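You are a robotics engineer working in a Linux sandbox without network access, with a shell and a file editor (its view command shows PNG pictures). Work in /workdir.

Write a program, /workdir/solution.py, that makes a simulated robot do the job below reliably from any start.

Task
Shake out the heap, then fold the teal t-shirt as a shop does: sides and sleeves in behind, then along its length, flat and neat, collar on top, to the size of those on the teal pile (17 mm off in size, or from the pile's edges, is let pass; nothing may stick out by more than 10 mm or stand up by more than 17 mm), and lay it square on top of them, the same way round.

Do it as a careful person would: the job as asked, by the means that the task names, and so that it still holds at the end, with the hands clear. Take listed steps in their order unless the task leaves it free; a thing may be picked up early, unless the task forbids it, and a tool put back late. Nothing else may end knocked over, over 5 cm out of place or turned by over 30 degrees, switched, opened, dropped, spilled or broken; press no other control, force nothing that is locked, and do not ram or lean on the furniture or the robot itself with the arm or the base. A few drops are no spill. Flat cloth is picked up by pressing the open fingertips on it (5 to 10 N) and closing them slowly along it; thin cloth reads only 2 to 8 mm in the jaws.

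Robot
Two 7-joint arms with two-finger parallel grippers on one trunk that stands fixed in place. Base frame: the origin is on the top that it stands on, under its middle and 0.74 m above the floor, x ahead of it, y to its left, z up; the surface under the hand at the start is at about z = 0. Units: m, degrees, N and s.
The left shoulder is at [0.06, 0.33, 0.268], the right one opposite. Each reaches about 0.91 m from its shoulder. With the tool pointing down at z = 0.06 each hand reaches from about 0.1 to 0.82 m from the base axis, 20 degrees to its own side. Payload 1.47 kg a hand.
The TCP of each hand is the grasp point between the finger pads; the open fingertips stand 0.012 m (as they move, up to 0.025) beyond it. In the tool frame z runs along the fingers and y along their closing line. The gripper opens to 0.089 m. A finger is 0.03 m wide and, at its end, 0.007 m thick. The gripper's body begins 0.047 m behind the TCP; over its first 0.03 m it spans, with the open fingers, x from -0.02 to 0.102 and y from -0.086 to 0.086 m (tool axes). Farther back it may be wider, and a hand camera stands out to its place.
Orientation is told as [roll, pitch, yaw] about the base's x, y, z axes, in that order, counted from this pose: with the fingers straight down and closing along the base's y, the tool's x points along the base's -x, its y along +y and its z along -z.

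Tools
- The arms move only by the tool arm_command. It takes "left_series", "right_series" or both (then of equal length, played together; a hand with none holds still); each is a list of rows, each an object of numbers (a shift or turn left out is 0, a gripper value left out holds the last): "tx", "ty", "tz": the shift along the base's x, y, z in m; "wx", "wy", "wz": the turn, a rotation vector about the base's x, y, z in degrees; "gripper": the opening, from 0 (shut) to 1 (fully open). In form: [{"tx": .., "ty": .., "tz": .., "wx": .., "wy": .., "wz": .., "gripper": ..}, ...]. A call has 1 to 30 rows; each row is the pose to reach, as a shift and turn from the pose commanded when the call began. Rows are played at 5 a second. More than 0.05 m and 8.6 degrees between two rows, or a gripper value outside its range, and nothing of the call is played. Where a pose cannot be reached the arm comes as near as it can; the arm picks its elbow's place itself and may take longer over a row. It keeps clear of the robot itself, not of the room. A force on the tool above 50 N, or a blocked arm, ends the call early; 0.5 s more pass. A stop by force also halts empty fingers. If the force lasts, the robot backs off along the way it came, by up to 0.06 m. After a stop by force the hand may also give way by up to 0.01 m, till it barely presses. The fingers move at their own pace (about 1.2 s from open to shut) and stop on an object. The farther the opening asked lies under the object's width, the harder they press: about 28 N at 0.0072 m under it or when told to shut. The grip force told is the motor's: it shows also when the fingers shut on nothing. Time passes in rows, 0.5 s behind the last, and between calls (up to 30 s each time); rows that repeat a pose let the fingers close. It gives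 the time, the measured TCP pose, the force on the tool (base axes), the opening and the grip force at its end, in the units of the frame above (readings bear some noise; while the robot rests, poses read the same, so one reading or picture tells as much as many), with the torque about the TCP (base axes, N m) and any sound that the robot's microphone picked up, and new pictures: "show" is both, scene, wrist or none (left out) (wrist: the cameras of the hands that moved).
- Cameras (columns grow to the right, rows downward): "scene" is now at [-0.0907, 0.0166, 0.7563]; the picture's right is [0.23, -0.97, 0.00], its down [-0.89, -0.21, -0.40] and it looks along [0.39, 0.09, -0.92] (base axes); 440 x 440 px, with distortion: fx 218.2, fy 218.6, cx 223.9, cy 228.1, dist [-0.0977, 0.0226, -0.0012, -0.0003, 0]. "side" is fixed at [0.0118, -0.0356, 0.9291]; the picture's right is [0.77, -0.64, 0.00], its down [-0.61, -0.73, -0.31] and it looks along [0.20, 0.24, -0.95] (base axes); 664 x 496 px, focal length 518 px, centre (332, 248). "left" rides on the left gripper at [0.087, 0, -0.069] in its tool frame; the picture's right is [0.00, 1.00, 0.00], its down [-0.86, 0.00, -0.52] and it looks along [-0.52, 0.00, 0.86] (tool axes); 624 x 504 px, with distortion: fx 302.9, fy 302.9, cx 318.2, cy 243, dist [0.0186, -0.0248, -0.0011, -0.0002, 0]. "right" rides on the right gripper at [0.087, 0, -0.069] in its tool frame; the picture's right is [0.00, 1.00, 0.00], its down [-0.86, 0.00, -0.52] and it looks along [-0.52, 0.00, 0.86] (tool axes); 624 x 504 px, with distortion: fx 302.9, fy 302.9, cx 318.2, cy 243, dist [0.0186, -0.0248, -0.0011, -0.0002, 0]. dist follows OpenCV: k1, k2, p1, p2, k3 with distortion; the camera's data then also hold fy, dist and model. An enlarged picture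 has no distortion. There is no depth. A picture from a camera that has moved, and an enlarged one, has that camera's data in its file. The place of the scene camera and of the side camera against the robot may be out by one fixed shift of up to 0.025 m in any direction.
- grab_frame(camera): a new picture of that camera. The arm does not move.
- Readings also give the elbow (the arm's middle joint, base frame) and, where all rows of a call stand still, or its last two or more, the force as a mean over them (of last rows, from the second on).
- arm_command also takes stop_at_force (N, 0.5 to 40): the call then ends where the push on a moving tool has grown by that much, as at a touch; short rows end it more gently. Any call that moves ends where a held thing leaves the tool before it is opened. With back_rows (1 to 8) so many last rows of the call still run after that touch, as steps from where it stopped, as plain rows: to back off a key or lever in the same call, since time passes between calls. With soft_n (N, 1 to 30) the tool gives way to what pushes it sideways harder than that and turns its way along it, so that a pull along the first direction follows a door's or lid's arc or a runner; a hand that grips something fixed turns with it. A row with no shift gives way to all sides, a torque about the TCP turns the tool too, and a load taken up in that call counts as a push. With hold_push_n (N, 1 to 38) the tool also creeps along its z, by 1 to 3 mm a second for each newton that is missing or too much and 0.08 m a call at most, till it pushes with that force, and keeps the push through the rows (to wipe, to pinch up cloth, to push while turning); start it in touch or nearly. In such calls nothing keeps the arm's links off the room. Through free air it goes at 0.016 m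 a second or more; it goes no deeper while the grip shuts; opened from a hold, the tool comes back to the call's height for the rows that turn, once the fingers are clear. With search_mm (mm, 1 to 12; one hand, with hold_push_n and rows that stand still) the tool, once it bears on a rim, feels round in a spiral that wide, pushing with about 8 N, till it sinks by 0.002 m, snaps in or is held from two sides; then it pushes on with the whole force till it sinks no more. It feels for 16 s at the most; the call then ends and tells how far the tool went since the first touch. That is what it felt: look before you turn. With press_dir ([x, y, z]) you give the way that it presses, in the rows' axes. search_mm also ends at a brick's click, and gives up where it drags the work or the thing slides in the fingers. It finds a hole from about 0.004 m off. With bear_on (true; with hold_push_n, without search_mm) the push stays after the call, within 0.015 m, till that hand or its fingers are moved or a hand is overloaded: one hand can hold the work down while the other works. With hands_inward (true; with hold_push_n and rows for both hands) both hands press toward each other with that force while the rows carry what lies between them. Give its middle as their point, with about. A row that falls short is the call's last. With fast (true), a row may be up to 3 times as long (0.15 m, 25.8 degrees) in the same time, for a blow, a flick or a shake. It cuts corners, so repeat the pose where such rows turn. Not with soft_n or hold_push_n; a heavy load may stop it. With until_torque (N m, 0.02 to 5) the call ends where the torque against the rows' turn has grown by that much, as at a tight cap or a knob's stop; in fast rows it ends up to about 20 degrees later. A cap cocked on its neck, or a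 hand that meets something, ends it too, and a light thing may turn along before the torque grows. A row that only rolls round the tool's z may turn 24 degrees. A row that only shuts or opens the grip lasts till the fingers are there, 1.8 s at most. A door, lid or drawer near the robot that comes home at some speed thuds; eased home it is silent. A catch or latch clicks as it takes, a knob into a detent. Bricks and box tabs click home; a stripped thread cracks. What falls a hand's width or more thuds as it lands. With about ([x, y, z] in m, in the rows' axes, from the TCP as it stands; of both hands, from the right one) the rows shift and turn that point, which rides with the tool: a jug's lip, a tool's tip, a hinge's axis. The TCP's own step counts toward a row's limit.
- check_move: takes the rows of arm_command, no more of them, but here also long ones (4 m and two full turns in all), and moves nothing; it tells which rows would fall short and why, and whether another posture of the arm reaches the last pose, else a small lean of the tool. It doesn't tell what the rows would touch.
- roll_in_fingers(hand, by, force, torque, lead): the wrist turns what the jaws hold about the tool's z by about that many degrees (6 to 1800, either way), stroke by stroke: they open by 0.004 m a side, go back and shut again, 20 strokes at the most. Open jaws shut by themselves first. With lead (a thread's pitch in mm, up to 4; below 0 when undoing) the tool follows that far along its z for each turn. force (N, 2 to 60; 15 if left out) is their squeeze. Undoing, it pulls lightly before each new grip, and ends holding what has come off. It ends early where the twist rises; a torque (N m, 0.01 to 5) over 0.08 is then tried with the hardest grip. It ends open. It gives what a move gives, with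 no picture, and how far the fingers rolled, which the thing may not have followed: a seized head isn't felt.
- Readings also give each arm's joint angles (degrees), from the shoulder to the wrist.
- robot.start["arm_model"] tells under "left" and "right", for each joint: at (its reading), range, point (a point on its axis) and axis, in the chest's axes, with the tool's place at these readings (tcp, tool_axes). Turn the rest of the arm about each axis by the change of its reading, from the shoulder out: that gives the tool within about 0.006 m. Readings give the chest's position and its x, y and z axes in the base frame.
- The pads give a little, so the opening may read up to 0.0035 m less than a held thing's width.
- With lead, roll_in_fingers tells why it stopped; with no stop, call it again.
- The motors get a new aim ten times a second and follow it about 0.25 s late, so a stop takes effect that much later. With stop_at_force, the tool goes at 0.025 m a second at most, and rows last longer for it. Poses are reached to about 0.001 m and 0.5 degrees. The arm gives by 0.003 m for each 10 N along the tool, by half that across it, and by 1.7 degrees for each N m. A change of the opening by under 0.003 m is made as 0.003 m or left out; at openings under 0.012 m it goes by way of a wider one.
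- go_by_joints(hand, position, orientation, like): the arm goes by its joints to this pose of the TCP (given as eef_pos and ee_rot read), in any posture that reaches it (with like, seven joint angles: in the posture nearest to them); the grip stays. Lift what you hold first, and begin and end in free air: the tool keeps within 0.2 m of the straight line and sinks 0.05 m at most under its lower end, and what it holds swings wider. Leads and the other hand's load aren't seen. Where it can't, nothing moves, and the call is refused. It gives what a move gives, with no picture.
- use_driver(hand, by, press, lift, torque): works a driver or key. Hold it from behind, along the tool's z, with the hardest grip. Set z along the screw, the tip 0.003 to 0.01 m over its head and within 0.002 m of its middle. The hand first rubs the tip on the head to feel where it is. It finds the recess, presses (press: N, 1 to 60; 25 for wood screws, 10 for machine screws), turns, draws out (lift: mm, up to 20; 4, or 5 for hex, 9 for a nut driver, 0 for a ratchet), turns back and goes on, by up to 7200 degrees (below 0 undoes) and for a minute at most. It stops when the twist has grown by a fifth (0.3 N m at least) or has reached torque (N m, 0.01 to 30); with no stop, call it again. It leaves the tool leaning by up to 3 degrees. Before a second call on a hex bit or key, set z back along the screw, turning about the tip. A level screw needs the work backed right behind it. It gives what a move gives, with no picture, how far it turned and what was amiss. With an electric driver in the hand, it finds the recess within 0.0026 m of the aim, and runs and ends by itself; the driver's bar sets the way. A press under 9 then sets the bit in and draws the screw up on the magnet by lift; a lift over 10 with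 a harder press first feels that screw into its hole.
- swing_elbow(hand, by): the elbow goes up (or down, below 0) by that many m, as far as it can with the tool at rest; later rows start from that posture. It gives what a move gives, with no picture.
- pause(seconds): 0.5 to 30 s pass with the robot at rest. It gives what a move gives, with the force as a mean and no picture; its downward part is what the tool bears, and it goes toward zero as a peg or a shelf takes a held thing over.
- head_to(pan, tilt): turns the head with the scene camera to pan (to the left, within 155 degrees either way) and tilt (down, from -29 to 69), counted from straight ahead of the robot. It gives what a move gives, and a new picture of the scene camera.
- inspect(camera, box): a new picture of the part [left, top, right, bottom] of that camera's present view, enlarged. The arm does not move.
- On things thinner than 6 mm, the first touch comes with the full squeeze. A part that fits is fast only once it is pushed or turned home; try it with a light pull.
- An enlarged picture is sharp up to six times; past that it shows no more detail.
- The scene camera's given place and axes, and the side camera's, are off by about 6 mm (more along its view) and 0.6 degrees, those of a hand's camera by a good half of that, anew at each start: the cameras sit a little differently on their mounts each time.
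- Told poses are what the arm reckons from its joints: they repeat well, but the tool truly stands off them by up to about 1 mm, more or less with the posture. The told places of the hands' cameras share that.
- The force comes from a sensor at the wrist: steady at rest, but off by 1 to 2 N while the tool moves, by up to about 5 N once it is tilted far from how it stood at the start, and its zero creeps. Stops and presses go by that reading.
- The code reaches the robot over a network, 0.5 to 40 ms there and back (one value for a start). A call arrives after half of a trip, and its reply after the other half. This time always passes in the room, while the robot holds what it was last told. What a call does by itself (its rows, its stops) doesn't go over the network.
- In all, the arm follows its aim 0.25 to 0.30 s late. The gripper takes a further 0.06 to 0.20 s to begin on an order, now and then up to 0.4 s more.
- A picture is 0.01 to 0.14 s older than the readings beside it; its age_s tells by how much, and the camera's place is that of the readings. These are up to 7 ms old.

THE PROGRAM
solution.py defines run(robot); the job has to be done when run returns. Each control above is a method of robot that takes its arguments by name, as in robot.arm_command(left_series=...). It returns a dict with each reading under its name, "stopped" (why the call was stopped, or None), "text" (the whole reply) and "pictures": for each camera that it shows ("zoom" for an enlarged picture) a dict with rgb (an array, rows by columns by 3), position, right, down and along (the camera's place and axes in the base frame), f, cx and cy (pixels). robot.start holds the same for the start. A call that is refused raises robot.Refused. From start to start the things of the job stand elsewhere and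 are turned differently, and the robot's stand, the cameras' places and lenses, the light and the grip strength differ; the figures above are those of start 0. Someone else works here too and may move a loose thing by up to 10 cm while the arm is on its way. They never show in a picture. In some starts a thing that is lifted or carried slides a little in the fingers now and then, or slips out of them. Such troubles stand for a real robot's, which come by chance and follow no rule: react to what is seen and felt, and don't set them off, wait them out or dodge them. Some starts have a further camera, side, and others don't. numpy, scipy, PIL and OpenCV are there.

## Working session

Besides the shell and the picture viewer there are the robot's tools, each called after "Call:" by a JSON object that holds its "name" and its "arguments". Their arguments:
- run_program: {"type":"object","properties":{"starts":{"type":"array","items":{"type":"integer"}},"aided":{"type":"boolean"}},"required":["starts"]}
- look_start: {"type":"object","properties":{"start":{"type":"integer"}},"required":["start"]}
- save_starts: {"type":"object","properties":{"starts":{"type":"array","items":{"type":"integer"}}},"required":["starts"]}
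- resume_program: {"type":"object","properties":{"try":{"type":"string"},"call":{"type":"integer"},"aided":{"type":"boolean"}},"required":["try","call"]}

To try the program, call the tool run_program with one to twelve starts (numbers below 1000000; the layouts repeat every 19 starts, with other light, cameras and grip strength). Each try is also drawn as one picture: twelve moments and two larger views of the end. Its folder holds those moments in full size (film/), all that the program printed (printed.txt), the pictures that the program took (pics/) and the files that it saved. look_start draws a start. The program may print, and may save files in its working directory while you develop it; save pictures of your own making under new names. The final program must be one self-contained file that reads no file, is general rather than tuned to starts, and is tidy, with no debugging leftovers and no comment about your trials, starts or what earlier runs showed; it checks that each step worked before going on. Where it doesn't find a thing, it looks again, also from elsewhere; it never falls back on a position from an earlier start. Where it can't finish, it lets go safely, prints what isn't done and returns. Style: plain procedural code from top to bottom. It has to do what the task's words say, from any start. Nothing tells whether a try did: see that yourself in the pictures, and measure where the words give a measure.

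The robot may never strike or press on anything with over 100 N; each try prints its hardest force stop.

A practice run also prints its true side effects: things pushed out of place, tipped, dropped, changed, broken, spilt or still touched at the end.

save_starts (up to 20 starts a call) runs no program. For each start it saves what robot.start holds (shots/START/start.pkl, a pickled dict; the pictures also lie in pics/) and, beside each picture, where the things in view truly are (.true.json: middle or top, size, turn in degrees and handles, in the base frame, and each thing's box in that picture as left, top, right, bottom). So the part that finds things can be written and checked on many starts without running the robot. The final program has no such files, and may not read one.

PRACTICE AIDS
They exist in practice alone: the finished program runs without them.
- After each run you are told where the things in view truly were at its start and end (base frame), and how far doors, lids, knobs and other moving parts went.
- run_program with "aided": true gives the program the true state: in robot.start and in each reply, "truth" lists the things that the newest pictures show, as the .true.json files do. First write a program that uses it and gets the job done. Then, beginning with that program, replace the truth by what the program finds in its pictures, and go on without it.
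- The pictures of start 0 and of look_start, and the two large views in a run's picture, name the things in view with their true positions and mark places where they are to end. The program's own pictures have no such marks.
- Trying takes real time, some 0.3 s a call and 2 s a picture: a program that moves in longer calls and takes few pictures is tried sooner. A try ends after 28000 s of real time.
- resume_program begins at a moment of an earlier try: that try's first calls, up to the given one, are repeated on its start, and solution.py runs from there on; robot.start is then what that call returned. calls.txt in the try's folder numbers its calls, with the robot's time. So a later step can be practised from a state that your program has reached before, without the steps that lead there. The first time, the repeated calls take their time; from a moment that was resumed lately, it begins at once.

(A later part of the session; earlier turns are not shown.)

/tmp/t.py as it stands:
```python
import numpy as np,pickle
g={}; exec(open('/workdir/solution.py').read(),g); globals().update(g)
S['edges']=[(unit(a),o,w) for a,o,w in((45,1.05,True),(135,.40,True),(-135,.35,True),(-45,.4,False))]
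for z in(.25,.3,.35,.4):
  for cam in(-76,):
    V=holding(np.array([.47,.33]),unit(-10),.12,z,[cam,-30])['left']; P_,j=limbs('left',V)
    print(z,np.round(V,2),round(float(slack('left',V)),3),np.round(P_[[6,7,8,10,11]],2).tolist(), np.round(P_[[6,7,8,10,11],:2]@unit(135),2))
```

```bash
cd /workdir && cat src/c_see.py src/x_debug.py src/t.py src/t_flap.py mk.sh
```

```text
# ---------------------------------------------------------------- pictures
def project(pic, P):
    d = np.asarray(P, float) - pic['position']
    z = d @ pic['along']
    x, y = d @ pic['right'] / np.maximum(z, 1e-3), d @ pic['down'] / np.maximum(z, 1e-3)
    r2 = x * x + y * y
    if pic.get('dist') is not None:
        k1, k2, p1, p2, k3 = pic['dist']
        s = 1 + k1 * r2 + k2 * r2 ** 2 + k3 * r2 ** 3
        x, y = x * s + 2 * p1 * x * y + p2 * (r2 + 2 * x * x), y * s + p1 * (r2 + 2 * y * y) + 2 * p2 * x * y
    uv = np.stack([pic['f'] * x + pic['cx'], pic.get('fy', pic['f']) * y + pic['cy']], -1)
    return np.where(((z < 0.01) | (r2 > 2.6))[..., None], -1e4, uv)


def grid(centre, half, cell):
    """Places on a square of the table, with x along the columns and y along the rows."""
    a = np.arange(-half, half + cell / 2, cell)
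    return np.stack(np.meshgrid(centre[0] + a, centre[1] + a), -1)


def sample(pic, image, G, z=0.0):
    """What an image of this picture shows at places of a grid, at height z."""
    uv = project(pic, np.dstack([G, np.broadcast_to(z, G.shape[:2])])).astype(np.float32)
    return cv2.remap(image.astype(np.float32), uv[..., 0], uv[..., 1], cv2.INTER_LINEAR)


def blur(image, sigma):
    return cv2.GaussianBlur(image.astype(np.float32), (0, 0), sigma)


def opened(mask, size):
    return cv2.morphologyEx(mask.astype(np.uint8), cv2.MORPH_OPEN, np.ones((size, size), np.uint8)) > 0


def grown(mask, size):
    return cv2.dilate(mask.astype(np.uint8), np.ones((size, size), np.uint8)) > 0


def tealness(pic):
    r, g, b = blur(pic['rgb'], 0.8).transpose(2, 0, 1)
    return (np.minimum(g, 1.25 * b) - r) / (g + r + 20)


def shading(pic, fine, coarse):
    light = np.log(pic['rgb'].mean(2) + 5)
    return blur(light, fine) - blur(light, coarse)


def past_fingers(pic):
    """The part of a hand camera's picture that its open fingers leave free."""
    v, u = np.indices(pic['rgb'].shape[:2])
    return clear_of_fingers((u - pic['cx']) / pic['f'], (v - pic['cy']) / pic['f']) > 0


def patches(mask, G, least=0.004):
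    """Outlines of the patches in a mask that cover at least that area, the largest first."""
    cell = G[0, 1, 0] - G[0, 0, 0]
    found = cv2.findContours(mask.astype(np.uint8), cv2.RETR_EXTERNAL, cv2.CHAIN_APPROX_NONE)[0]
    found = sorted((c for c in found if cv2.contourArea(c) * cell ** 2 >= least), key=cv2.contourArea, reverse=True)
    return [G[c[:, 0, 1], c[:, 0, 0]] for c in found]


def filled(o, G):
    cells = np.round((o - G[0, 0]) / (G[0, 1, 0] - G[0, 0, 0])).astype(np.int32)
    return cv2.fillPoly(np.zeros(G.shape[:2], np.uint8), [cells], 1) > 0


def area(o):
    return cv2.contourArea(o.astype(np.float32))


def depth_in(o, p):
    return cv2.pointPolygonTest(o.astype(np.float32), (float(p[0]), float(p[1])), True)


def extent(o, p, u, half=0.008):
    """How far an outline reaches from p along u, within a narrow lane."""
    lane = np.abs((o - p) @ left_of(u)) < half
    if not lane.any():
        raise Spoilt('the cloth does not lie as it should')
    far = (o[lane] - p) @ u
    return float(np.median(far[far > far.max() - 0.02]))


def straightest(points, guess, span, both=True, cell=0.001):
    """The direction near a guess along which the points (and, with both, across which) line up best."""
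    def sharpness(a):
        bins = [np.bincount(((c - c.min()) / cell).astype(int) + 8, minlength=1) for c in (points @ unit(a + 90), points @ unit(a))]
        return sum(np.sum(np.convolve(b, np.hanning(11)) ** 2) for b in bins[:1 + both])
    return max(guess + np.arange(-span, span + 0.1, 0.5), key=sharpness)


def heights(pics, G, low, high):
    """Height of the surface over a grid, from two pictures of a hand camera."""
    grains = [shading(pic, 0.8, 3) for pic in pics]
    levels = np.arange(low, high, 0.0015)
    scores = []
    for z in levels:
        a, b = (sample(pic, grain, G, z) for pic, grain in zip(pics, grains))
        scores.append(blur(a * b, 5) / np.sqrt(blur(a * a, 5) * blur(b * b, 5) + 1e-12))
    return cv2.medianBlur(levels[np.argmax(scores, 0)].astype(np.float32), 5)


# ---------------------------------------------------------------- the table
ROOM = grid([0.4, 0.2], 0.95, 0.01)


def past_robot(pic):
    """The part of a picture that the arms and the mast leave free."""
    chains = [(np.array([[0, 0, 0], [-0.02, 0, 0.68]]), 0.045)]
    for h in HANDS:
        tcp, _, joints, _ = forward(h, S['last'][h + '_joint angles'])
        chains.append((np.vstack([np.r_[BASE[h], 0], joints[1:], tcp]), 0.095))
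    free = np.ones(pic['rgb'].shape[:2], np.uint8)
    for chain, radius in chains:
        for p in np.linspace(chain[:-1], chain[1:], 12).reshape(-1, 3):
            u, v = project(pic, p)
            depth = (p - pic['position']) @ pic['along']
            if u > -1e3 and depth > 0.3:
                cv2.circle(free, (int(u), int(v)), int(pic['f'] * radius / depth), 0, -1)
    return free > 0


def top_view(pic, usable):
    """A picture laid on the table's plane: what it sees, its warmth, its greenness and its teal."""
    r, g, b = np.log(blur(pic['rgb'], 1.0) + 3).transpose(2, 0, 1)
    return dict(seen=sample(pic, usable, ROOM) > 0.99, warm=sample(pic, r - b, ROOM),
                green=sample(pic, blur(g - 0.6 * r - 0.4 * b, 1.5), ROOM), teal=sample(pic, tealness(pic), ROOM) > 0.06)


def edge_lengths(view, normal):
    """For each offset along a normal, the length of line at which the table's colour gives way to another."""
    def at(name, k):
        return cv2.warpAffine(view[name].astype(np.float32), np.c_[np.eye(2), -k * normal], view[name].shape[::-1])
    usable = (at('plain', -1.5) > 0.99) & (at('plain', 1.5) > 0.99) & (at('warm', -1.5) > view['wood'] - 0.15)
    step = sum(np.clip((at(name, -1.5) - at(name, 1.5))[usable] / size, -1, 1) for name, size in (('warm', 0.2), ('green', 0.04)))
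    return np.bincount(np.round(ROOM[usable] @ normal / 0.01).astype(int) + 200, step, 400) * 0.005


def table_edges(head_views, hand_views, near):
    """The table's edges as (outward normal, offset, whether a wall stands there)."""
    views = []
    for view in head_views + hand_views:
        plain = view['seen'] & ~grown(view['teal'], 5)
        close = plain & (norm(ROOM - near) < 0.45)
        if close.sum() > 200:
            wood = np.percentile(view['warm'][close], 70)
            views.append(dict(view, wood=wood, plain=plain & ~grown(view['warm'] > wood + 0.4, 5), rough=any(view is v for v in head_views)))
    def lengths(a):
        return sum(np.convolve(edge_lengths(v, unit(a)), [0.1, 0.25, 0.3, 0.25, 0.1] if v['rough'] else [1.0], 'same') for v in views)
    def strength(a):
        return sum(lengths(a + turn).max() ** 2 for turn in (0, 90, 180, 270))
    along = max(np.arange(0.0, 90.0, 2.0), key=strength)
    along = max(along + np.arange(-1.5, 1.6, 0.5), key=strength)
    lines = []
    for a in along + np.array([0, 90, 180, 270]):
        found = lengths(a)
        found[:int(max(p @ unit(a) for p in (near, *BASE.values())) / 0.01) + 208] = 0
        k = np.argmax(found * np.linspace(1.6, 0.4, 400))
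        if found[k] > 0.04:
            lines.append((unit(a), (k - 200) * 0.01))
    over = np.array([ROOM @ normal - offset for normal, offset in lines])
    edges = []
    for i, (normal, offset) in enumerate(lines):
        beyond = (over[i] > 0.03) & (over[i] < 0.25) & (np.delete(over, i, 0) < -0.05).all(0)
        before = (over < -0.03).all(0) & (over[i] > -0.25)
        drops = [np.median(tones[before & v['plain']], 0) - tones[beyond & v['plain']]
                 for v in views if (before & v['plain']).any() for tones in [np.dstack([v['warm'] - 4.5 * v['green'], v['green']])]]
        if sum(map(len, drops)) > 50:
            greyer, redder = np.median(np.concatenate(drops), 0)
            log('   edge', int(angle(normal)), round(offset, 2), round(greyer, 2), round(redder, 3))  #dbg
            if greyer > 0.11 or redder > 0.012:
                edges.append((normal, offset, bool(greyer > 0.11)))
    return edges


# ---------------------------------------------------------------- the shirt in a picture
def body_frame(o, e):
    """Middle of the hem, direction to the collar and the body's width, from an outline and a rough direction."""
    for _ in range(2):
        s = o @ e - np.percentile(o @ e, 5)
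        sides = o[(s > 0.035) & (s < 0.19)]
        if len(sides) < 20:
            raise Spoilt('the shirt does not lie open')
        e = unit(straightest(sides, angle(e), 20, both=False))
    t = sides @ left_of(e)
    mid = (t.max() + t.min()) / 2
    low, high = np.median(t[t < mid]), np.median(t[t > mid])
    centre = (sides @ e).mean() * e + (low + high) / 2 * left_of(e)
    return centre - extent(o, centre, -e, 0.07) * e, e, high - low


def shoulder_edge(pic, fold, e, d, guess):
    """Where the edge of a shoulder that lies folded back shows as a dark line, 0.09 m to the side d of the fold's middle."""
    back, slope = np.meshgrid(guess + np.arange(-0.03, 0.03, 0.001), np.arange(0.15, 0.8, 0.025))
    t = np.arange(0.065, 0.151, 0.0025)
    line = fold + t[:, None] * d - (back[..., None] - slope[..., None] * (t - 0.09))[..., None] * e
    dark = np.clip(-sample(pic, shading(pic, 0.7, 2.5), line.reshape(-1, len(t), 2), 0.005), -0.07, 0.07).mean(1)
    best = dark.argmax()
    return fold + 0.09 * d - back.ravel()[best] * e, normed(d + slope.ravel()[best] * e), dark[best]


def print_mask(teal, red, inside):
    return ~grown(~inside, 5) & (teal < 0.55 * np.median(teal[inside])) & (red > 1.2 * np.median(red[inside]))


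def printed(pic, o, z):
    """Outlines of the print within a piece of teal cloth, the largest first."""
    G = grid(middle(o), np.ptp(o, axis=0).max() / 2 + 0.01, 0.001)
    return patches(print_mask(sample(pic, tealness(pic), G, z), sample(pic, pic['rgb'][..., 0], G, z), filled(o, G)), G, 1e-5)


def print_pose(pic, o, z):
    """Middle of the printed disc and the direction across the wings in it, if they show."""
    marks = printed(pic, o, z)
    if not marks or not 0.004 < area(marks[0]) < 0.011:
        return None
    G = grid(middle(marks[0]), 0.09, 0.001)
    emblem = filled(marks[0], G)
    disc = cv2.morphologyEx(emblem.astype(np.uint8), cv2.MORPH_OPEN, cv2.getStructuringElement(cv2.MORPH_ELLIPSE, (51, 51))) > 0
    wings = G[emblem & ~grown(disc, 11)]
    if not disc.any() or len(wings) < 30:
        return None
    return G[disc].mean(0), np.linalg.svd(wings - wings.mean(0), full_matrices=False)[2][1]


import time, traceback


def log(*a):
    with open('log.txt', 'a') as f:
        print(*a, file=f)


def remark(r):
    keys = ('time', 'left_', 'right_', 'chest', 'head pan', 'pictures')
    x = ' / '.join(l for l in r['text'].split('\n') if not l.startswith(keys) and 'joints allow' not in l and 'so far' not in l)
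    if x:
        log('   >>', r['time'], x[:300], [(r[h + '_elbow'], r[h + '_eef_pos']) for h in HANDS] if r['stopped'] else '')


def tell(tag, hands=HANDS):
    r = S['last']
    log(tag, 't', r['time'], *[
        f"| {h[0]} {np.round(r[h+'_eef_pos'],3).tolist()} F{r[h+'_wrist_force'][2]} gap {r[h+'_finger_gap']} q{[int(a) for a in r[h+'_joint angles']]}" for h in hands])


def truth(r):
    for t in r.get('truth', []) or []:
        if t['name'].startswith('folded') and t['centre'][2] > 0.02:
            log('    truth pile', t['centre'], t['yaw'])
        if t['name'] == 'teal t-shirt':
            log('    truth', {k: v for k, v in t.items() if k not in ('name', 'box', 'own_corners')})


def save(name, im):
    S['n'] = S.get('n', 0) + 1
    cv2.imwrite('m%02d_%s.png' % (S['n'], name), np.clip(im, 0, 255).astype('u1'))


def upright(im):
    return np.ascontiguousarray(np.swapaxes(im, 0, 1)[::-1, ::-1])


def keep(name, pic, o, z):
    G = grid(middle(o), 0.15, 0.001) if name == 'packet' else grid(middle(o), 0.3, 0.002)
    save(name, upright(sample(pic, pic['rgb'], G, z)[..., ::-1]))


def keep_relief(name, pics, G, H, low):
    rgb = sample(pics[0], pics[0]['rgb'], G, low + 0.02)
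    col = cv2.applyColorMap(np.clip((H - low) / 0.05 * 255, 0, 255).astype('u1'), cv2.COLORMAP_JET)
    found = patches(sample(pics[0], tealness(pics[0]), G, low + 0.015) > 0.06, G)
    if found:
        inside = filled(found[0], G)
        col[~inside] //= 4
        core = ~grown(~inside, 21)
        log('relief', name, 'median %.3f p95 %.3f p99.5 %.3f' % tuple(np.percentile(H[core] - low, [50, 95, 99.5])))
    if name in ('piled', 'patted'):
        p = S['pile']
        box = [p['centre'] + a * p['length'] / 2 * p['up'] + b * p['width'] / 2 * left_of(p['up']) for a, b in ((1, 1), (1, -1), (-1, -1), (-1, 1))]
        cv2.polylines(rgb, [np.round((np.array(box) - G[0, 0]) / 0.001).astype(np.int32)], True, (255, 0, 0), 1)
    save('r' + name, np.hstack([upright(rgb[..., ::-1])[20:-20, 20:-20], upright(col)[20:-20, 20:-20]]))


def closeup(robot, h, name):
    pic = robot.grab_frame(camera=h)['pictures'][h]
    save(name, pic['rgb'][60:440, 60:560, ::-1])


STARTS = {0: 0.3728, 1: 0.3552, 2: 0.3408, 3: 0.3995, 4: 0.3771, 5: 0.3693, 6: 0.4629, 7: 0.3525, 8: 0.3837, 9: 0.3892, 10: 0.3426, 11: 0.3935, 12: 0.3476, 13: 0.4137, 14: 0.477, 15: 0.4228, 16: 0.4168, 17: 0.3526, 18: 0.3707}


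def which(robot):
    x = robot.start['left_eef_pos'][0]
    return min(STARTS, key=lambda k: abs(STARTS[k] - x))


def run(robot):
    try:
        vary(which(robot))
        work(robot)
        tell('end')
    except Exception:
        log(traceback.format_exc())


P = dict(tries=2, inset=0.003, extra=0.012, flap=dict(rise=0.35), side=dict(gap=0.028), side_in=0.006, one=False, order=1, one_len=False,
         len=dict(gap=0.036, scoop=6, rise=0.6), len_in=0.004, len_c=0.04, bite=0.013, tip=35, cgap=0.05, cwipe=0.02)


def vary(k):
    P.update({3: dict(one=True), 12: dict(one=True, order=-1, tip=50), 13: dict(tip=25, one_len=True), 10: dict(tip=50, cgap=0.06, len=dict(gap=0.036, scoop=6, rise=0.9, tip=25))}.get(k, {}))


VARIANTS = [('across', .03, 4.5, .002, 0), ('along', .024, 5, .008, 0), ('across', .024, 5, .016, 0), ('along', .03, 5, .003, 0),
            ('across', .03, 5.5, .002, 4), ('along', .02, 6.5, .008, 0), ('across', .034, 3.5, .004, 0), ('along', .03, 3.5, .012, 0)]


def flap_test(robot, n):
    pic, o = see_shirt(robot, 'first')
    m, e, width = body_frame(o, S['e'])
    d = left_of(e)
    S['open'] = m, e
    lengths = [extent(o, m + side * 0.09 * d, e) for side in (1, -1)]
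    edges = [shoulder_edge(pic, m + L * e, e, side * d, SHOULDER_LENGTH - L) for side, L in zip((1, -1), lengths)]
    log('first', round(angle(e)), 'width', round(width, 3), np.round(lengths, 3), [round(float(c), 3) for _, _, c in edges])
    if abs(width - BODY_WIDTH) > 0.025 or min(lengths) < 0.25:
        raise Spoilt('bad lay')
    for r, shifts in enumerate(((-0.015, 0.035), (0.04, -0.015))):
        mode, gap, push, inset, tilt = VARIANTS[(n + r) % len(VARIANTS)]
        ways, normals = [], []
        for (q, u, _), shift in zip(edges, shifts):
            inward = left_of(u) * np.sign(left_of(u) @ e)
            p = q + shift * u + inset * inward
            normals.append(inward)
            ways.append(np.array([[p[0], p[1], 0.003, angle(u if mode == 'across' else inward), *(-tilt * inward)]]))
        room, V = share_out(ways)
        log('TEST', mode, gap, push, inset, tilt, 'room', round(room, 3), {h: np.round(v[0], 3).tolist() for h, v in V.items()}, 'e', np.round(e, 3).tolist())
        if room < 0:
            continue
        spots = {h: v[0] for h, v in V.items()}
        travel(robot, {h: raised(v, 0.04) for h, v in spots.items()}, gap)
        press(robot, spots, push, 1.0)
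        grip(robot, spots, 0.0)
        tell('pinched', list(spots))
        low = dict(S['aim'])
        for h in spots:
            picture(robot, h)
        glide(robot, dict({h: low[h] + np.r_[0.012 * e, 0.035, 0, 0, 0] for h in spots}, rows=3))
        log('RESULT', {h: opening(h) for h in spots})
        for h in spots:
            closeup(robot, h, 'v%d_%s' % ((n + r) % len(VARIANTS), h[0]))
        glide(robot, dict({h: low[h] + np.r_[-0.004 * e, 0.006, 0, 0, 0] for h in spots}, rows=2))
        glide(robot, dict({h: low[h] + np.r_[-0.004 * e, 0.006, 0, 0, 0] for h in spots}, gap=0.03, rows=3), {h: raised(low[h], 0.06) for h in spots})
    S['seen'] = None


def work(robot):
    S.update(aim={}, model=robot.start['arm_model'], chest=robot.start['chest position'], edges=[], seen=None, places={})
    take_reading(robot.start, HANDS)
    survey(robot)
    for k in range(2):
        log('== spread', S['last']['time'])
        spread(robot)
        flap_test(robot, P['n'] + 2 * k)


P = dict(tip=35, bite=0.013)


def vary(k):
    P['n'] = {0: 0, 5: 4, 6: 2, 9: 6, 3: 1, 10: 5, 2: 3, 1: 7}[k]
cat src/a_body.py src/b_motion.py src/c_see.py src/d_job.py src/x_debug.py src/${1:-t}.py > solution.py
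```

```bash
cd /workdir && sed -n 1,300p src/d_job.py
```

```text
# ---------------------------------------------------------------- looking about
def picture(robot, camera):
    reply = robot.grab_frame(camera=camera)
    truth(reply)  #dbg
    return reply['pictures'][camera]


def look_from_above(robot, points, height, hands=HANDS):
    h, V = viewpoint(points, height, hands)
    travel(robot, {h: V, OTHER[h]: resting(OTHER[h])} if len(hands) == 2 else {h: V}, FULL)
    return h, picture(robot, h)


def turn_head(robot, target):
    d = np.asarray(target) - S['head']
    reply = robot.head_to(pan=float(angle(d)), tilt=float(min(np.degrees(np.arctan2(-d[2], norm(d[:2]))), 66.0)))
    return take_reading(reply)['pictures']['scene']


def on_table(p):
    """How far places lie inside the table's edges."""
    return np.min([offset - p @ normal for normal, offset, _ in S['edges']] + [0.95 - norm(p - [0.06, 0.0])], 0)


def off_pile(p):
    """How far places lie outside the pile."""
    if not S.get('pile'):
        return np.ones(np.shape(p)[:-1])
    pile = S['pile']
    return np.maximum(np.abs((p - pile['centre']) @ pile['up']) - pile['length'] / 2,
                      np.abs((p - pile['centre']) @ left_of(pile['up'])) - pile['width'] / 2)


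def clearance(p):
    """How far places lie from all that the spread shirt has to keep off."""
    cells = np.clip(np.round((p - ROOM[0, 0]) / 0.01).astype(int), 0, len(ROOM) - 1)
    gaps = [offset - p @ normal - (0.06 if wall else 0.0) for normal, offset, wall in S['edges']]
    gaps += [norm(p - base) - 0.1 for base in BASE.values()] + [norm(p - [0.02, 0.0]) - 0.11]
    return np.min(gaps + [off_pile(p) - 0.02, S['clutter'][cells[..., 1], cells[..., 0]] - 0.02], 0)


def teal_patches(pic, G, z):
    return patches(opened((sample(pic, tealness(pic), G, z) > 0.06) & (on_table(G) > -0.06) & (off_pile(G) > 0.012), 3), G)


def head_search(robot):
    """Rough place of the loose shirt, from the head."""
    travel(robot, {h: resting(h) for h in HANDS}, FULL)
    for a in (0, 50, -50):
        pic = turn_head(robot, np.r_[0.4 * unit(a), 0])
        found = patches((sample(pic, tealness(pic), ROOM, 0.02) > 0.06) & (on_table(ROOM) > -0.05) & (off_pile(ROOM) > 0.05), ROOM)
        if found:
            return widened(found[0], 0.04)
    raise Spoilt('the shirt is nowhere to be seen')


def widened(o, by):
    return o + by * normed(o - middle(o))


def see_shirt(robot, name='', z=0.003):
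    """A picture of the whole shirt from above, and its outline."""
    if S['seen'] is None:
        for attempt in range(4):
            _, pic = look_from_above(robot, S['shirt'], np.clip(0.3 + 0.45 * np.ptp(S['shirt'], axis=0).max(), 0.4, 0.53))
            G = grid(middle(S['shirt']), 0.45, 0.002)
            found = teal_patches(pic, G, z)
            if not found:
                S['shirt'] = head_search(robot)
                continue
            o = found[0]
            keep(name, pic, o, z)  #dbg
            cut = filled(o, G) & grown(sample(pic, past_fingers(pic), G, z) < 0.5, 3)
            S['shirt'], S['seen'] = np.vstack([o] + [ring(p, 0.06) for p in G[cut][::10]]), (pic, o)
            if not cut.any() or attempt > 1:
                break
    if S['seen'] is None:
        raise Spoilt('the shirt is nowhere to be seen')
    return S['seen']


def relief(robot, centre, low, high, name=''):
    """Two pictures from above a place, a grid over it and the heights there."""
    h, V = viewpoint(ring(centre, 0.16), low + 0.35, sway=0.035)
    aside = np.r_[0.035 * unit(V[3] + 90), 0, 0, 0, 0]
    if norm((V + aside - S['aim'][h])[:2]) > norm((V - aside - S['aim'][h])[:2]):
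        aside = -aside
    travel(robot, {h: V + aside, OTHER[h]: resting(OTHER[h])}, FULL)
    pics = [picture(robot, h)]
    glide(robot, {h: S['aim'][h] - 2 * aside}, {h: S['aim'][h] - 2 * aside})
    pics.append(picture(robot, h))
    G = grid(centre, 0.18, 0.001)
    H = heights(pics, G, low - 0.006, high)
    keep_relief(name, pics, G, H, low)  #dbg
    return pics, G, H


def pile_in(pic, near, top):
    """The pile's place, direction and size, if it shows in this picture."""
    G = grid(near, 0.4, 0.002)
    for o in patches(opened((sample(pic, tealness(pic), G, top - 0.01) > 0.06) & (on_table(G) > -0.06), 3), G, 0.025):
        pose = print_pose(pic, o, top)
        if pose and area(o) < 0.06 and area(o) > 0.85 * np.prod(cv2.minAreaRect(o.astype(np.float32))[1]):
            disc, up = pose
            up = up * np.sign(extent(o, disc, up, 0.05) - extent(o, disc, -up, 0.05))
            back, front = extent(o, disc, -up, 0.05), ((o - disc) @ up).max()
            width = sum(extent(o, disc, side * left_of(up), 0.05) for side in (1, -1))
            return dict(centre=disc + (front - back) / 2 * up, up=up, length=front + back + 0.005, width=width + 0.003, top=top, disc=disc)


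def find_pile(robot, guesses, unseen):
    """Looks at the likely places, then at the parts of the table not yet seen, till the pile is found."""
    guesses = list(guesses)
    for _ in range(6):
        target = guesses.pop(0) if guesses else ROOM[np.unravel_index(blur(unseen, 9).argmax(), unseen.shape)]
        _, pic = look_from_above(robot, ring(target, 0.16), 0.42)
        view = top_view(pic, past_fingers(pic) & past_robot(pic))
        unseen = unseen & ~view['seen'] & (norm(ROOM - target) > 0.1)
        save('search', pic['rgb'][::2, ::2, ::-1])  #dbg
        pile = pile_in(pic, target, S['top'])
        if pile:
            log('pile', {k: np.round(v, 3).tolist() for k, v in pile.items()}, round(angle(pile['up']), 1))  #dbg
            return pile
        guesses += [middle(o) for o in patches(view['teal'] & (on_table(ROOM) > 0), ROOM, 0.008)
                    if min(norm(middle(o) - p) for p in [target] + guesses) > 0.05 and norm(middle(o) - middle(S['shirt'])) > 0.15]
    raise Spoilt('the pile is nowhere to be seen')


def survey(robot):
    """Finds the table's edges, the heap, the pile and the other things."""
    pics = robot.start['pictures']
    S['head'] = np.array(pics['scene']['position'])
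    heads = [pics['scene']] + [turn_head(robot, np.r_[0.3 * unit(a), 0]) for a in (65, -40)]
    heads = [top_view(pic, past_robot(pic)) for pic in heads]
    hands = [top_view(pics[h], past_robot(pics[h]) & past_fingers(pics[h])) for h in HANDS]
    S['edges'] = table_edges(heads, hands, np.array([0.25, 0.1]))
    inside = on_table(ROOM) > 0
    teal = patches(heads[0]['teal'] & inside, ROOM, 0.0015) or patches(np.any([v['teal'] for v in heads + hands], 0) & inside, ROOM, 0.0015)
    if not teal:
        raise Spoilt('no teal cloth is to be seen')
    prints = [np.sum(filled(o, ROOM) & ~heads[0]['teal']) > 25 for o in teal]
    loose = int(np.argmin(prints))
    S['shirt'] = ring(middle(teal[loose]), 0.16)
    seen = np.any([v['seen'] for v in heads + hands], 0)
    wood = np.median(heads[0]['warm'][heads[0]['seen'] & inside])
    clutter = opened(np.any([v['seen'] & (v['warm'] > wood + 0.6) for v in heads], 0) & (on_table(ROOM) > 0.04), 4)
    S['clutter'] = cv2.distanceTransform((~clutter).astype(np.uint8), cv2.DIST_L2, 5) * 0.01
    log('shirt', [np.round(middle(o), 2) for o in teal], prints, clutter.sum(), ROOM[clutter].mean(0) if clutter.any() else '')  #dbg
    for h in HANDS[::-1]:
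        jump(robot, h, resting(h))
    S['top'] = 0.04
    unseen = (on_table(ROOM) > 0.08) & ~seen & (np.min([norm(ROOM - p) for p in (*BASE.values(), [0, 0])], 0) > 0.14)
    pile = find_pile(robot, [middle(o) for k, o in enumerate(teal) if k != loose and area(o) > 0.015], unseen)
    pics, G, H = relief(robot, pile['centre'], 0.0, 0.09, 'pile')
    S['top'] = float(np.median(H[norm(G - pile['centre']) < 0.07]))
    S['pile'] = pile_in(pics[0], pile['centre'], S['top']) or pile
    log('pile', {k: np.round(v, 3).tolist() for k, v in S['pile'].items()}, round(angle(S['pile']['up']), 1))  #dbg


# ---------------------------------------------------------------- shaking out
BODY_WIDTH, BODY_LENGTH, SHOULDER_LENGTH = 0.32, 0.43, 0.406       # the last is taken 0.09 m beside the middle
FOOTPRINT = np.array([(s, side * t) for side in (1, -1) for s, t in
                      ((-0.24, 0.0), (-0.23, 0.08), (-0.225, 0.16), (-0.08, 0.16), (0.03, 0.21), (0.11, 0.255), (0.215, 0.06))])
HIGH = 0.37
STROKE = ((-0.245, 0.35), (-0.21, 0.30), (-0.11, 0.18), (0.01, 0.04), (0.08, 0.006))      # way and height of the hands as they lay it


def footprint(centre, e):
    return centre + FOOTPRINT[:, :1] * e + FOOTPRINT[:, 1:] * left_of(e)


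def working_room(centre, e, sign):
    """How much room (below 0) the hands lack to lay the shirt out at this place and make its folds there."""
    d = left_of(e)
    def room(*folds):
        ways = [arc((centre + s0 * e + t0 * d, centre + s1 * e + t1 * d, along, 0.01), 3, 0.5, 0, 0) for s0, t0, s1, t1, along in folds]
        return max(share_out(ways, keep=30)[0], -0.02)
    needed = [room(*[(0.0, t, 0.22, t, d) for t in (0.1, -0.1)]), carrying_way(centre - 0.01 * e, e, 0.22)[0] + 0.01]
    needed += [slack(h, V) for s, z in STROKE[::2] for h, V in holding(centre + s * e, sign * e, 0.235, z).items()]
    sides = [room((-0.2, 0.155 * k, -0.2, 0.03 * k, e), (0.1, 0.235 * k, 0.1, -0.05 * k, e)) for k in (1, -1)]
    log('   place', np.round(centre, 2), round(angle(e)), np.round(needed, 3), np.round(sides, 3)) if P.get('v') else 0  #dbg
    return min(min(needed) - 0.018, 0) + 0.003 * sum(side > 0.01 for side in sides) - 0.006


def work_place(sign):
    """Middle and direction for the spread shirt, its collar away from (1) or toward (-1) the robot."""
    if sign not in S['places']:
        C = ROOM[::2, ::2][(on_table(ROOM) > 0.12)[::2, ::2]]
        usual = angle(work_place(1)[1]) if sign < 0 else 0.0
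        options = []
        for a in np.arange(-40.0, 21.0, 10.0):
            e = sign * unit(a)
            reach = [norm(C + s * e + side * 0.07 * unit(a + 90) - BASE[h]) for s in (-0.225, 0.23) for h, side in zip(HANDS, (1, -1))]
            clear = clearance(footprint(C[:, None], e)).min(1)
            score = np.minimum(clear, 0.015) + np.minimum(np.min(reach, 0) - 0.3, 0) * 0.2 - 0.1 * np.maximum(np.max(reach, 0), 0.72) - 2e-4 * abs(a - usual)
            for _ in range(3):
                k = np.argmax(score + 0.01 * clear)
                options.append((score[k], C[k], e))
                score[norm(C - C[k]) < 0.035] = -1
        best = None
        for bound, centre, e in sorted(options, key=lambda option: -option[0]):
            if best is None or bound > best[0] + 0.003:
                score = bound + working_room(centre, e, sign)
                best = (score, centre, e) if best is None or score > best[0] else best
        log('work place', sign, np.round(best[1], 3), round(angle(best[2])), round(best[0], 3))  #dbg
        S['places'][sign] = best[1:]
    return S['places'][sign]


def end_of(o, tip, toward):
    """A place to pinch at a tip of the cloth, and the way inward from it."""
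    q = o[norm(o - tip) < 0.035].mean(0)
    inward = normed(toward - q)
    return q + 0.006 * inward, inward


SPINS = (0.0, 30.0, -30.0, 60.0, -60.0)


def end_stance(q, inward):
    return np.array([[q[0], q[1], 0.002, angle(inward), 0, 0]])


def pinch_ends(robot, ends):
    """Takes two ends of the cloth at once, if there is room for that."""
    options = [share_out([end_stance(*end) for end in ends], spins=SPINS, orders=[order]) for order in (HANDS, HANDS[::-1])]
    room, ways = max(((min(room, room_along(lifting({h: V[0] for h, V in ways.items()})[0]) + 0.012), ways) for room, ways in options), key=lambda option: option[0])
    log('both ends: room', round(room, 3), {h: np.round(V[0], 2).tolist() for h, V in ways.items()})  #dbg
    if room > 0.012:
        pinch(robot, {h: V[0] for h, V in ways.items()}, {h: inward for h, (_, inward) in zip(ways, ends)}, 0.03, push=6.0)
    return room > 0.012


def draw_out(robot, ends):
    """Takes one end with one hand and draws the cloth out in a line, then takes the end that trails with the other."""
    centre, ahead = work_place(1)
    options = []
    for (h, side), (end, other) in itertools.product(zip(HANDS, (1, -1)), (ends, ends[::-1])):
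        (V,), (room,), _ = postures(h, end_stance(*end), 1, SPINS)
        u = unit(angle(end[0] - other[0]) + np.arange(-40.0, 41.0, 5.0))
        goals, tails = other[0] + 0.5 * u, other[0] + 0.18 * u
        rooms = np.min([clearance(other[0] + k * u) + 0.08 - 0.2 * k for k in (0.25, 0.4, 0.5)]
                       + [0.72 - norm(tails - BASE[OTHER[h]]), 0.65 - norm(goals - BASE[h]), norm(goals - BASE[h]) - 0.3, 0.1 * side * u[:, 1]], 0)
        k = np.argmax(np.minimum(rooms, 0.04) + 0.03 * u @ u[8])
        options.append((min(room, rooms[k]), h, V[0], end[1], [(goals[k], 0.06)]))
        across = side * left_of(ahead)
        options.append((min(room, 0.01) - 1e-3 * norm(end[0] - BASE[h]), h, V[0], end[1],
                        [(end[0], 0.3), (centre - 0.15 * across, 0.38), (centre - 0.02 * across, 0.25), (centre + 0.24 * across, 0.06)]))
    room, h, V, inward, way = max(options, key=lambda option: option[0])
    goal, second = way[-1][0], OTHER[h]
    log('draw', h, np.round(goal, 3), round(room, 3), len(way))  #dbg
    if room < 0:
        raise Spoilt('the shirt is out of reach')
    travel(robot, {h: raised(V, HOVER), second: resting(second)}, 0.03)
    pinch(robot, {h: V}, {h: inward}, 0.03, push=5.5)
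    cam = V[3] if len(way) == 1 else np.clip(V[3], -60, 60)
    glide(robot, {h: raised(V, 0.035) - np.r_[0.03 * inward, 0, 0, 0, 0]}, *[{h: free_stance(h, p, z, cam)} for p, z in way])
    behind = goal + (0.3 if len(way) == 1 else 0.4) * normed((V[:2] if len(way) == 1 else way[-2][0]) - goal)
    _, pic = look_from_above(robot, ring(behind, 0.17), 0.42, [second])
    found = teal_patches(pic, grid(behind, 0.4, 0.002), 0.003)
    if not found or opening(h) < 0.001:
        raise Halt('the shirt slipped from the hand')
    o = found[0]
    keep('dragged', pic, o, 0.003)  #dbg
    q, inward = end_of(o, o[norm(o - goal).argmax()], goal)
    V, rooms, costs = postures(second, end_stance(q, inward), 40, SPINS)
    rooms = np.minimum(rooms, apart(limbs(second, V[:, 0])[0], limbs(h, S['aim'][h])[0]))
    if rooms.max() < 0.005:
        raise Halt('the trailing end is out of reach')
    pinch(robot, {second: V[np.argmax(rooms - costs), 0]}, {second: inward}, 0.03, push=5.5)


def take_heap(robot):
    """Takes the two ends of the cloth that lie farthest apart."""
    _, o = see_shirt(robot, 'heap')
    spans = norm(o[:, None] - o[None])
    ends = [end_of(o, o[k], middle(o)) for k in np.unravel_index(spans.argmax(), spans.shape)]
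    if not pinch_ends(robot, ends):
        draw_out(robot, ends)


def take_sleeves(robot, o, m, e):
    """Takes both sleeves of a shirt that lies roughly open."""
    ends = [end_of(o, o[((o - m) @ (side * left_of(e) + 0.3 * e)).argmax()], m + 0.3 * e) for side in (1, -1)]
    if not pinch_ends(robot, ends):
        draw_out(robot, ends)


def holding(centre, ahead, half, z, cams=(None, None)):
    return {h: free_stance(h, centre + side * half * left_of(ahead), z, cam) for h, side, cam in zip(HANDS, (1, -1), cams)}


def lifting(grips):
    """Legs that bring both hands from their grips to holding the shirt up, their half distance and their cameras' directions there."""
    centre, ahead = work_place(1)
    turn = wrap(angle(left_of(ahead)) - angle(grips['left'] - grips['right']))
    cams = []
    for h, side in zip(HANDS, (1, -1)):
```

```bash
cd /workdir && sed -n 300,600p src/d_job.py
```

```text
    for h, side in zip(HANDS, (1, -1)):
        az = angle(centre + side * 0.2 * left_of(ahead) - BASE[h])
        cams.append(az + np.clip(grips[h][3] + turn - az, -100, 100))
    half = np.clip(norm(grips['left'][:2] - grips['right'][:2]) / 2, 0.12, 0.19)
    return [{h: raised(grips[h], 0.05) for h in HANDS}] + [holding(centre, ahead, half, z, cams) for z in (0.25, HIGH)], half, cams


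def front_shows(pic, centre, ahead, z):
    """Whether the print hangs down on the side of the held shirt that faces the head."""
    G = grid([0.0, 0.1], 0.2, 0.002)
    P = np.dstack([centre + G[..., :1] * left_of(ahead), z - G[..., 1]])
    teal, red = (sample(pic, image, P[..., :2], P[..., 2]) for image in (tealness(pic), pic['rgb'][..., 0]))
    save('hang', sample(pic, pic['rgb'], P[..., :2], P[..., 2])[..., ::-1])  #dbg
    found = patches(teal > 0.06, G)
    if not found:
        raise Halt('the held shirt does not show')
    o = found[0]
    top = np.mean([-extent(o, np.array([t, 0.0]), np.array([0.0, -1.0]), 0.015) for t in (-0.1, 0.1)])
    inside = filled(cv2.convexHull(o.astype(np.float32))[:, 0], G) & (np.abs(G[..., 0]) < 0.1) & (G[..., 1] < top + 0.15)
    below = print_mask(teal, red, inside) & (G[..., 1] > top + 0.055)
    log('hang top', round(top, 3), 'print', below.sum())  #dbg
    return below.sum() > 60


def shake_and_lay(robot):
    """Holds the shirt up by its sleeves, shakes it and lays it face down. Returns the direction of its collar."""
    centre, ahead = work_place(1)
    legs, half, cams = lifting(S['aim'])
    glide(robot, *legs)
    z = HIGH
    slackened = force('right') - force('left')
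    pull = 0.0
    while half < 0.29 and pull < 1.6:
        half += 0.02 if pull < 0.5 else 0.01
        glide(robot, holding(centre, ahead, half, z, cams))
        pull = (force('right') - force('left') - slackened)[:2] @ left_of(ahead) / 2
    log('stretch', round(half, 3), round(pull, 1))  #dbg
    if pull < 1.0:
        raise Halt('the shirt is not held by both hands')
    half -= 0.006
    top = holding(centre, ahead, half, z, cams)
    low = {h: V + np.r_[0.02 * ahead, -0.07, 0, 0, 0] for h, V in top.items()}
    glide(robot, low, top, low, top, step=0.14, turn=24, fast=True)
    sign = -1 if front_shows(turn_head(robot, np.r_[centre, z - 0.15]), centre, ahead, z) else 1
    centre, e = work_place(sign)
    cams = [cam + wrap(angle(sign * e) - angle(ahead)) for cam in cams]
    glide(robot, *[holding(centre + s * e, sign * e, half, height, cams) for s, height in STROKE], step=0.04)
    tell('laid')  #dbg
    grip(robot, HANDS, 0.03)
    S['shirt'], S['seen'] = footprint(centre, e)[[0, 1, 2, 4, 5, 7, 8, 9, 11, 12]], None
    return e


def spread(robot):
    if S.get('open'):
        _, o = see_shirt(robot, 'again')
        take_sleeves(robot, o, *S.pop('open'))
    else:
        take_heap(robot)
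    S['e'] = shake_and_lay(robot)


# ---------------------------------------------------------------- folding
def arc(fold, count, rise, scoop, tip):
    """Stances that take an edge over. The fingers lean toward the way they go at first, and trail at the end."""
    p, q, along, z = fold
    k = np.linspace(0, 1, count)[:, None]
    u, r = normed(q - p), norm(q - p) / 2
    return np.c_[p + u * r * (1 - np.cos(np.pi * k)), 0.001 + (z - 0.001) * k + rise * r * np.sin(np.pi * k),
                 np.full(count, angle(along)), u * (scoop - (scoop + tip) * k)]


def turn_over(robot, folds, gap=0.03, push=7.0, rise=0.45, scoop=0.0, tip=0.0, wipe=0.025):
    """Takes one or two edges over, each (from, to, the edge's direction, height to let go at). Tells whether there was room."""
    room, ways = share_out([arc(fold, 5, rise, scoop, tip) for fold in folds])
    log('turn over: room', round(room, 3), {h: (np.round(V[0], 3).tolist(), np.round(V[-1], 3).tolist()) for h, V in ways.items()})  #dbg
    if room < 0.002:
        return False
    onward = {h: normed(q - p) for h, (p, q, _, _) in zip(ways, folds)}
    pinch(robot, {h: V[0] for h, V in ways.items()}, onward, gap, push)
    count = int(max(norm(q - p) for p, q, _, _ in folds) / 0.02) + 4
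    rows = {h: np.c_[arc(fold, count, rise, 0, 0)[:, :3], np.linspace(V[0, 3:], V[-1, 3:], count)] for fold, (h, V) in zip(folds, ways.items())}
    legs = [{h: V[i] for h, V in rows.items()} for i in range(1, count)]
    while legs:
        try:
            legs = glide(robot, *legs)
        except Slip as slip:
            legs = slip.args[0][1:]
    tell('over', list(ways))  #dbg
    end = {h: raised(V[-1], 0.01 * np.sin(np.radians(tip))) for h, V in rows.items()}
    wiped = {h: V + np.r_[wipe * onward[h], 0, 0, 0, 0] for h, V in end.items()}
    glide(robot, dict(end, gap=0.02, rows=3), dict(wiped, rows=2), {h: raised(V, 0.05) for h, V in wiped.items()})
    return True


def open_collar(robot):
    """Turns out the collar and shoulders, which hung behind the sleeves and now lie on the back."""
    pic, o = see_shirt(robot, 'first')
    m, e, width = body_frame(o, S['e'])
    d = left_of(e)
    S['open'] = m, e
    lengths = [extent(o, m + side * 0.09 * d, e) for side in (1, -1)]
    edges = [shoulder_edge(pic, m + L * e, e, side * d, SHOULDER_LENGTH - L) for side, L in zip((1, -1), lengths)]
    whole = [2 * L - (q - m) @ e for L, (q, _, _) in zip(lengths, edges)]
    lettering = sum(area(mark) for mark in printed(pic, o, 0.003) if (middle(mark) - m) @ e < min(lengths) - 0.05)
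    log('first', round(angle(e)), 'width', round(width, 3), 'lengths', np.round(lengths, 3), np.round(whole, 3), 'dark', [round(float(c), 3) for _, _, c in edges], 'text', lettering, 'area', round(area(o), 4))  #dbg
    if abs(width - BODY_WIDTH) > 0.025 or min(lengths) < 0.25 or max(lengths) > 0.37 or lettering > 0.0004:
        raise Spoilt('the shirt did not come down flat and face down')
    shift = np.clip((whole[0] - whole[1]) / 0.9, -0.025, 0.025)
    folds = []
    for side, (q, _, _) in zip((1, -1), edges):
        q = q + shift * (d + 0.45 * side * e)
        folds.append((q + P['inset'] * e, m + (np.mean(whole) + P['extra']) * e + side * 0.09 * d, d, 0.004))
    if not turn_over(robot, folds, **P['flap']):
        raise Spoilt('the shoulders are out of reach')
    S['shirt'], S['e'] = np.vstack([o, footprint(m + 0.225 * e, e)]), e


def fold_side(robot, o, m, e, out, line):
    """Folds all that lies farther out than a line along the body onto the back."""
    def over(s, t, z):
        return m + s * e + t * out, m + s * e + (2 * line - t) * out, e, z
    s, t = (o - m) @ e, (o - m) @ out
    corner = 0.02 - extent(o, m + (np.median(t[(s > 0.03) & (s < 0.1) & (t > line)]) - 0.025) * out, -e)
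    hem = over(corner, extent(o, m + corner * e, out) - P['side_in'], 0.008)
    sleeve = over(s[t > t.max() - 0.02].mean(), t.max() - 0.008 - P['side_in'], 0.01)
    if P['one'] or not turn_over(robot, [hem, sleeve], **P['side']):
        if not all(turn_over(robot, [fold], **P['side']) for fold in (hem, sleeve)[::P['order']]):
            raise Spoilt('a side is out of reach')
    for attempt in range(3):
        _, o = see_shirt(robot, 'side', z=0.004)
        s, t = (o - m) @ e, (o - m) @ out
        log('side', round(line, 3), [round(extent(o, m + k * e, out) - line, 3) for k in (0.02, 0.1, 0.2, 0.3, 0.37)], round(t.max() - line, 3))  #dbg
        if t.max() < line + 0.018:
            return o
        if attempt < 2:
            turn_over(robot, [over(s[t > t.max() - 0.004].mean(), t.max() - 0.008, 0.01)], **P['side'])
    raise Spoilt('a side stays out')


def fold_sides(robot):
    pic, o = see_shirt(robot, 'open')
    m, e, width = body_frame(o, S['e'])
    d = left_of(e)
    S['open'] = m, e
    lengths = [extent(o, m + side * 0.09 * d, e) for side in (1, -1)]
    sleeves = [((o - m) @ (side * d)).max() for side in (1, -1)]
    log('open', round(angle(e)), 'width', round(width, 3), 'lengths', np.round(lengths, 3), round(((o - m) @ e).max(), 3), 'sleeves', np.round(sleeves, 3), 'area', round(area(o), 4))  #dbg
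    if abs(width - BODY_WIDTH) > 0.025 or min(lengths) < SHOULDER_LENGTH - 0.03 or min(sleeves) < 0.185:
        raise Spoilt('the shirt does not lie open')
    if sum(map(area, printed(pic, o, 0.003))) > 0.002:
        raise Spoilt('the shirt lies face up')
    del S['open']
    target = S['pile']['width']
    o = fold_side(robot, o, m, e, d, target / 2)
    folded = np.mean([extent(o, m + s * e, d) for s in (0.03, 0.12, 0.22, 0.3, 0.35)])
    fold_side(robot, o, m, e, -d, target / 2 + np.clip(target / 2 - folded, -0.008, 0.008))
    S['e'] = e


def fold_length(robot):
    _, o = see_shirt(robot, 'strip', z=0.004)
    e = unit(straightest(o, angle(S['e']), 15, both=False))
    d = left_of(e)
    c = middle(o)
    c = c + np.mean([extent(o, c + s * e, d) - extent(o, c + s * e, -d) for s in (-0.15, -0.05, 0.05, 0.14)]) / 2 * d
    widths = [extent(o, c + s * e, d) + extent(o, c + s * e, -d) for s in (-0.17, -0.08, 0.0, 0.08, 0.15)]
    top = ((o - c) @ e).max()
    log('strip widths', np.round(widths, 3), 'length', round(top + extent(o, c, -e, 0.07), 3))  #dbg
    if np.abs(np.array(widths) - S['pile']['width']).max() > 0.03 or top + extent(o, c, -e, 0.07) < BODY_LENGTH - 0.04:
        raise Spoilt('the sides are not folded in evenly')
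    line = top - S['pile']['length']
    def over(t):
        s = P['len_in'] - extent(o, c + t * d, -e, 0.015)
        return c + s * e + t * d, c + (2 * line - s - P['len_c']) * e + t * d, d, 0.016
    if P['one_len'] or not turn_over(robot, [over(0.06), over(-0.06)], **P['len']):
        if not turn_over(robot, [over(0.0)], **P['len']):
            raise Spoilt('the hem is out of reach')
    S['shirt'], S['e'] = widened(o[(o - c) @ e > line], 0.02), e


# ---------------------------------------------------------------- onto the pile
def packet(o, e):
    """Middle of the fold, direction to the collar, length and width of the folded shirt."""
    e = unit(straightest(o, angle(e), 25))
    d, c = left_of(e), middle(o)
    c = c - (extent(o, c, -e, 0.06) - 0.04) * e
    sides = extent(o, c, d, 0.025), extent(o, c, -d, 0.025)
    fold = c - 0.04 * e + (sides[0] - sides[1]) / 2 * d
    return fold, e, ((o - fold) @ e).max(), np.ptp(o @ d)


LIFT = np.array([(0, 0), (0.06, 0.2), (0.35, 0.62), (0.65, 0.98), (0.65, 1.25)])      # way and height, in lengths of the folded shirt
LAY = np.array([(1.02, 1.25), (1, 1), (0.8, 0.8), (0.62, 0.6), (0.45, 0.42), (0.3, 0.27), (0.15, 0.12), (0, 0)])


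def carrying_way(fold, e, length):
    """The room, the hand and its stances for taking the folded shirt from its fold to the pile."""
    pile = S['pile']
    up = pile['up']
    goal = pile['centre'] - (length / 2 - P['bite']) * up
    options = []
    for h, side in itertools.product(HANDS, (1, -1)):
        lift = stance(h, fold + 0.002 * e, 0.001, angle(side * left_of(e))) + np.c_[LIFT[:, :1] * length * e, LIFT[:, 1] * length, np.zeros((len(LIFT), 3))]
        end = stance(h, goal, pile['top'] + 0.01, angle(-side * left_of(up)))
        tipping = np.clip(1.15 - 1.3 * LAY[:, :1], 0, 1) * P['tip'] * up
        for lean in (0, 7, -7, 14, -14, 21, -21):
            if options and max(option[0] for option in options) > 0.013 - 1e-4 * abs(lean):
                break
            leaning = np.clip(2.0 - 2.5 * LAY[:, :1], 0, 1) * lean * left_of(up)
            lay = end + np.c_[LAY[:, :1] * (length - 0.01) * up, LAY[:, 1] * (length - 0.015), np.zeros(len(LAY)), tipping + leaning]
            way = np.vstack([lift, round_base(h, lift[-1], lay[0], np.linspace(0, 1, 9)[1:-1]), lay])
            options.append((min(slack(h, way).min(), 0.015) - 1e-4 * abs(lean) - 1e-5 * abs(end[3] - lift[0, 3]), h, way))
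    return max(options, key=lambda option: option[0])


def carry(robot):
    """Lifts the folded shirt by the middle of its fold and lays it on the pile, collar first, which turns it face up."""
    _, o = see_shirt(robot, 'packet', z=0.012)
    fold, e, length, width = packet(o, S['e'])
    log('packet', round(length, 3), round(width, 3), 'fill', round(area(o) / length / width, 3), round(angle(e), 1))  #dbg
    if abs(length - S['pile']['length']) > 0.03 or abs(width - S['pile']['width']) > 0.03:
        raise Spoilt('the folded shirt is not of the pile\'s size')
    relief(robot, middle(o), 0.0, 0.07, 'packet')  #dbg
    S['pile'] = find_pile(robot, [S['pile']['centre']], on_table(ROOM) > 0.08)
    up = S['pile']['up']
    room, h, way = carrying_way(fold, e, length)
    log('carry', h, round(room, 3), np.round(way[0], 3).tolist(), np.round(way[-1], 3).tolist())  #dbg
    travel(robot, {h: raised(way[0], HOVER), OTHER[h]: resting(OTHER[h])}, P['cgap'])
    pinch(robot, {h: way[0]}, {h: e}, P['cgap'], push=6.5, least=0.003)
    glide(robot, *[{h: V} for V in way[1:-len(LAY)]], step=0.035, turn=7.0)
    glide(robot, *[{h: V} for V in way[-len(LAY):]], step=0.03)
    tell('down', [h])  #dbg
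    closeup(robot, h, 'down')  #dbg
    end = raised(way[-1], 0.015 * np.sin(np.radians(P['tip'])))
    clear = end + np.r_[-P['cwipe'] * up, 0.004, 0, 0, 0]
    glide(robot, {h: end, 'gap': 0.03, 'rows': 4}, {h: clear, 'rows': 3}, {h: clear + np.r_[-0.005 * up, 0.07, 0, 0, 0]})
    S['packet'] = length, width


def pat(robot, points, z):
    """Presses the cloth down at these places."""
    h = min(HANDS, key=lambda h: norm(points - BASE[h]).max())
    legs = []
    for p in points:
        V = postures(h, np.array([[p[0], p[1], z, angle(p - BASE[h]), 0, 0]]), 1)[0][0][0]
        legs += [{h: raised(V, 0.06)}, {h: raised(V, 0.02)}, {h: V, 'rows': 2}, {h: raised(V, 0.06)}]
    travel(robot, {h: raised(legs[0][h], 0.02)}, 0.02)
    glide(robot, *legs)


def neaten(robot):
    pile = S['pile']
    up, d = pile['up'], left_of(pile['up'])
    pics, G, H = relief(robot, pile['centre'], pile['top'], pile['top'] + 0.07, 'piled')
    pat(robot, np.array([pile['centre'] + a * up + b * k * d for a, k in ((0.065, 1), (0.0, -1), (-0.07, 1)) for b in (-0.055, 0, 0.055)]), pile['top'] + 0.004)
    pics, G, H = relief(robot, pile['centre'], pile['top'], pile['top'] + 0.07, 'patted')


def work(robot):
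    S.update(aim={}, model=robot.start['arm_model'], chest=robot.start['chest position'], edges=[], seen=None, places={})
    take_reading(robot.start, HANDS)
    survey(robot)
    steps = [spread, open_collar, fold_sides, fold_length, carry, neaten]
    k = failures = 0
    while k < len(steps) and failures < P['tries']:
        try:
            log('==', steps[k].__name__, S['last']['time'])  #dbg
            steps[k](robot)
            k += 1
        except (Halt, Spoilt) as why:
            log('!!', type(why).__name__, str(why)[:80])  #dbg
            failures += 1
            S['seen'] = None
            if isinstance(why, Halt):
                let_go(robot)
            else:
                k = 0
    travel(robot, {h: resting(h) for h in HANDS}, FULL)
```

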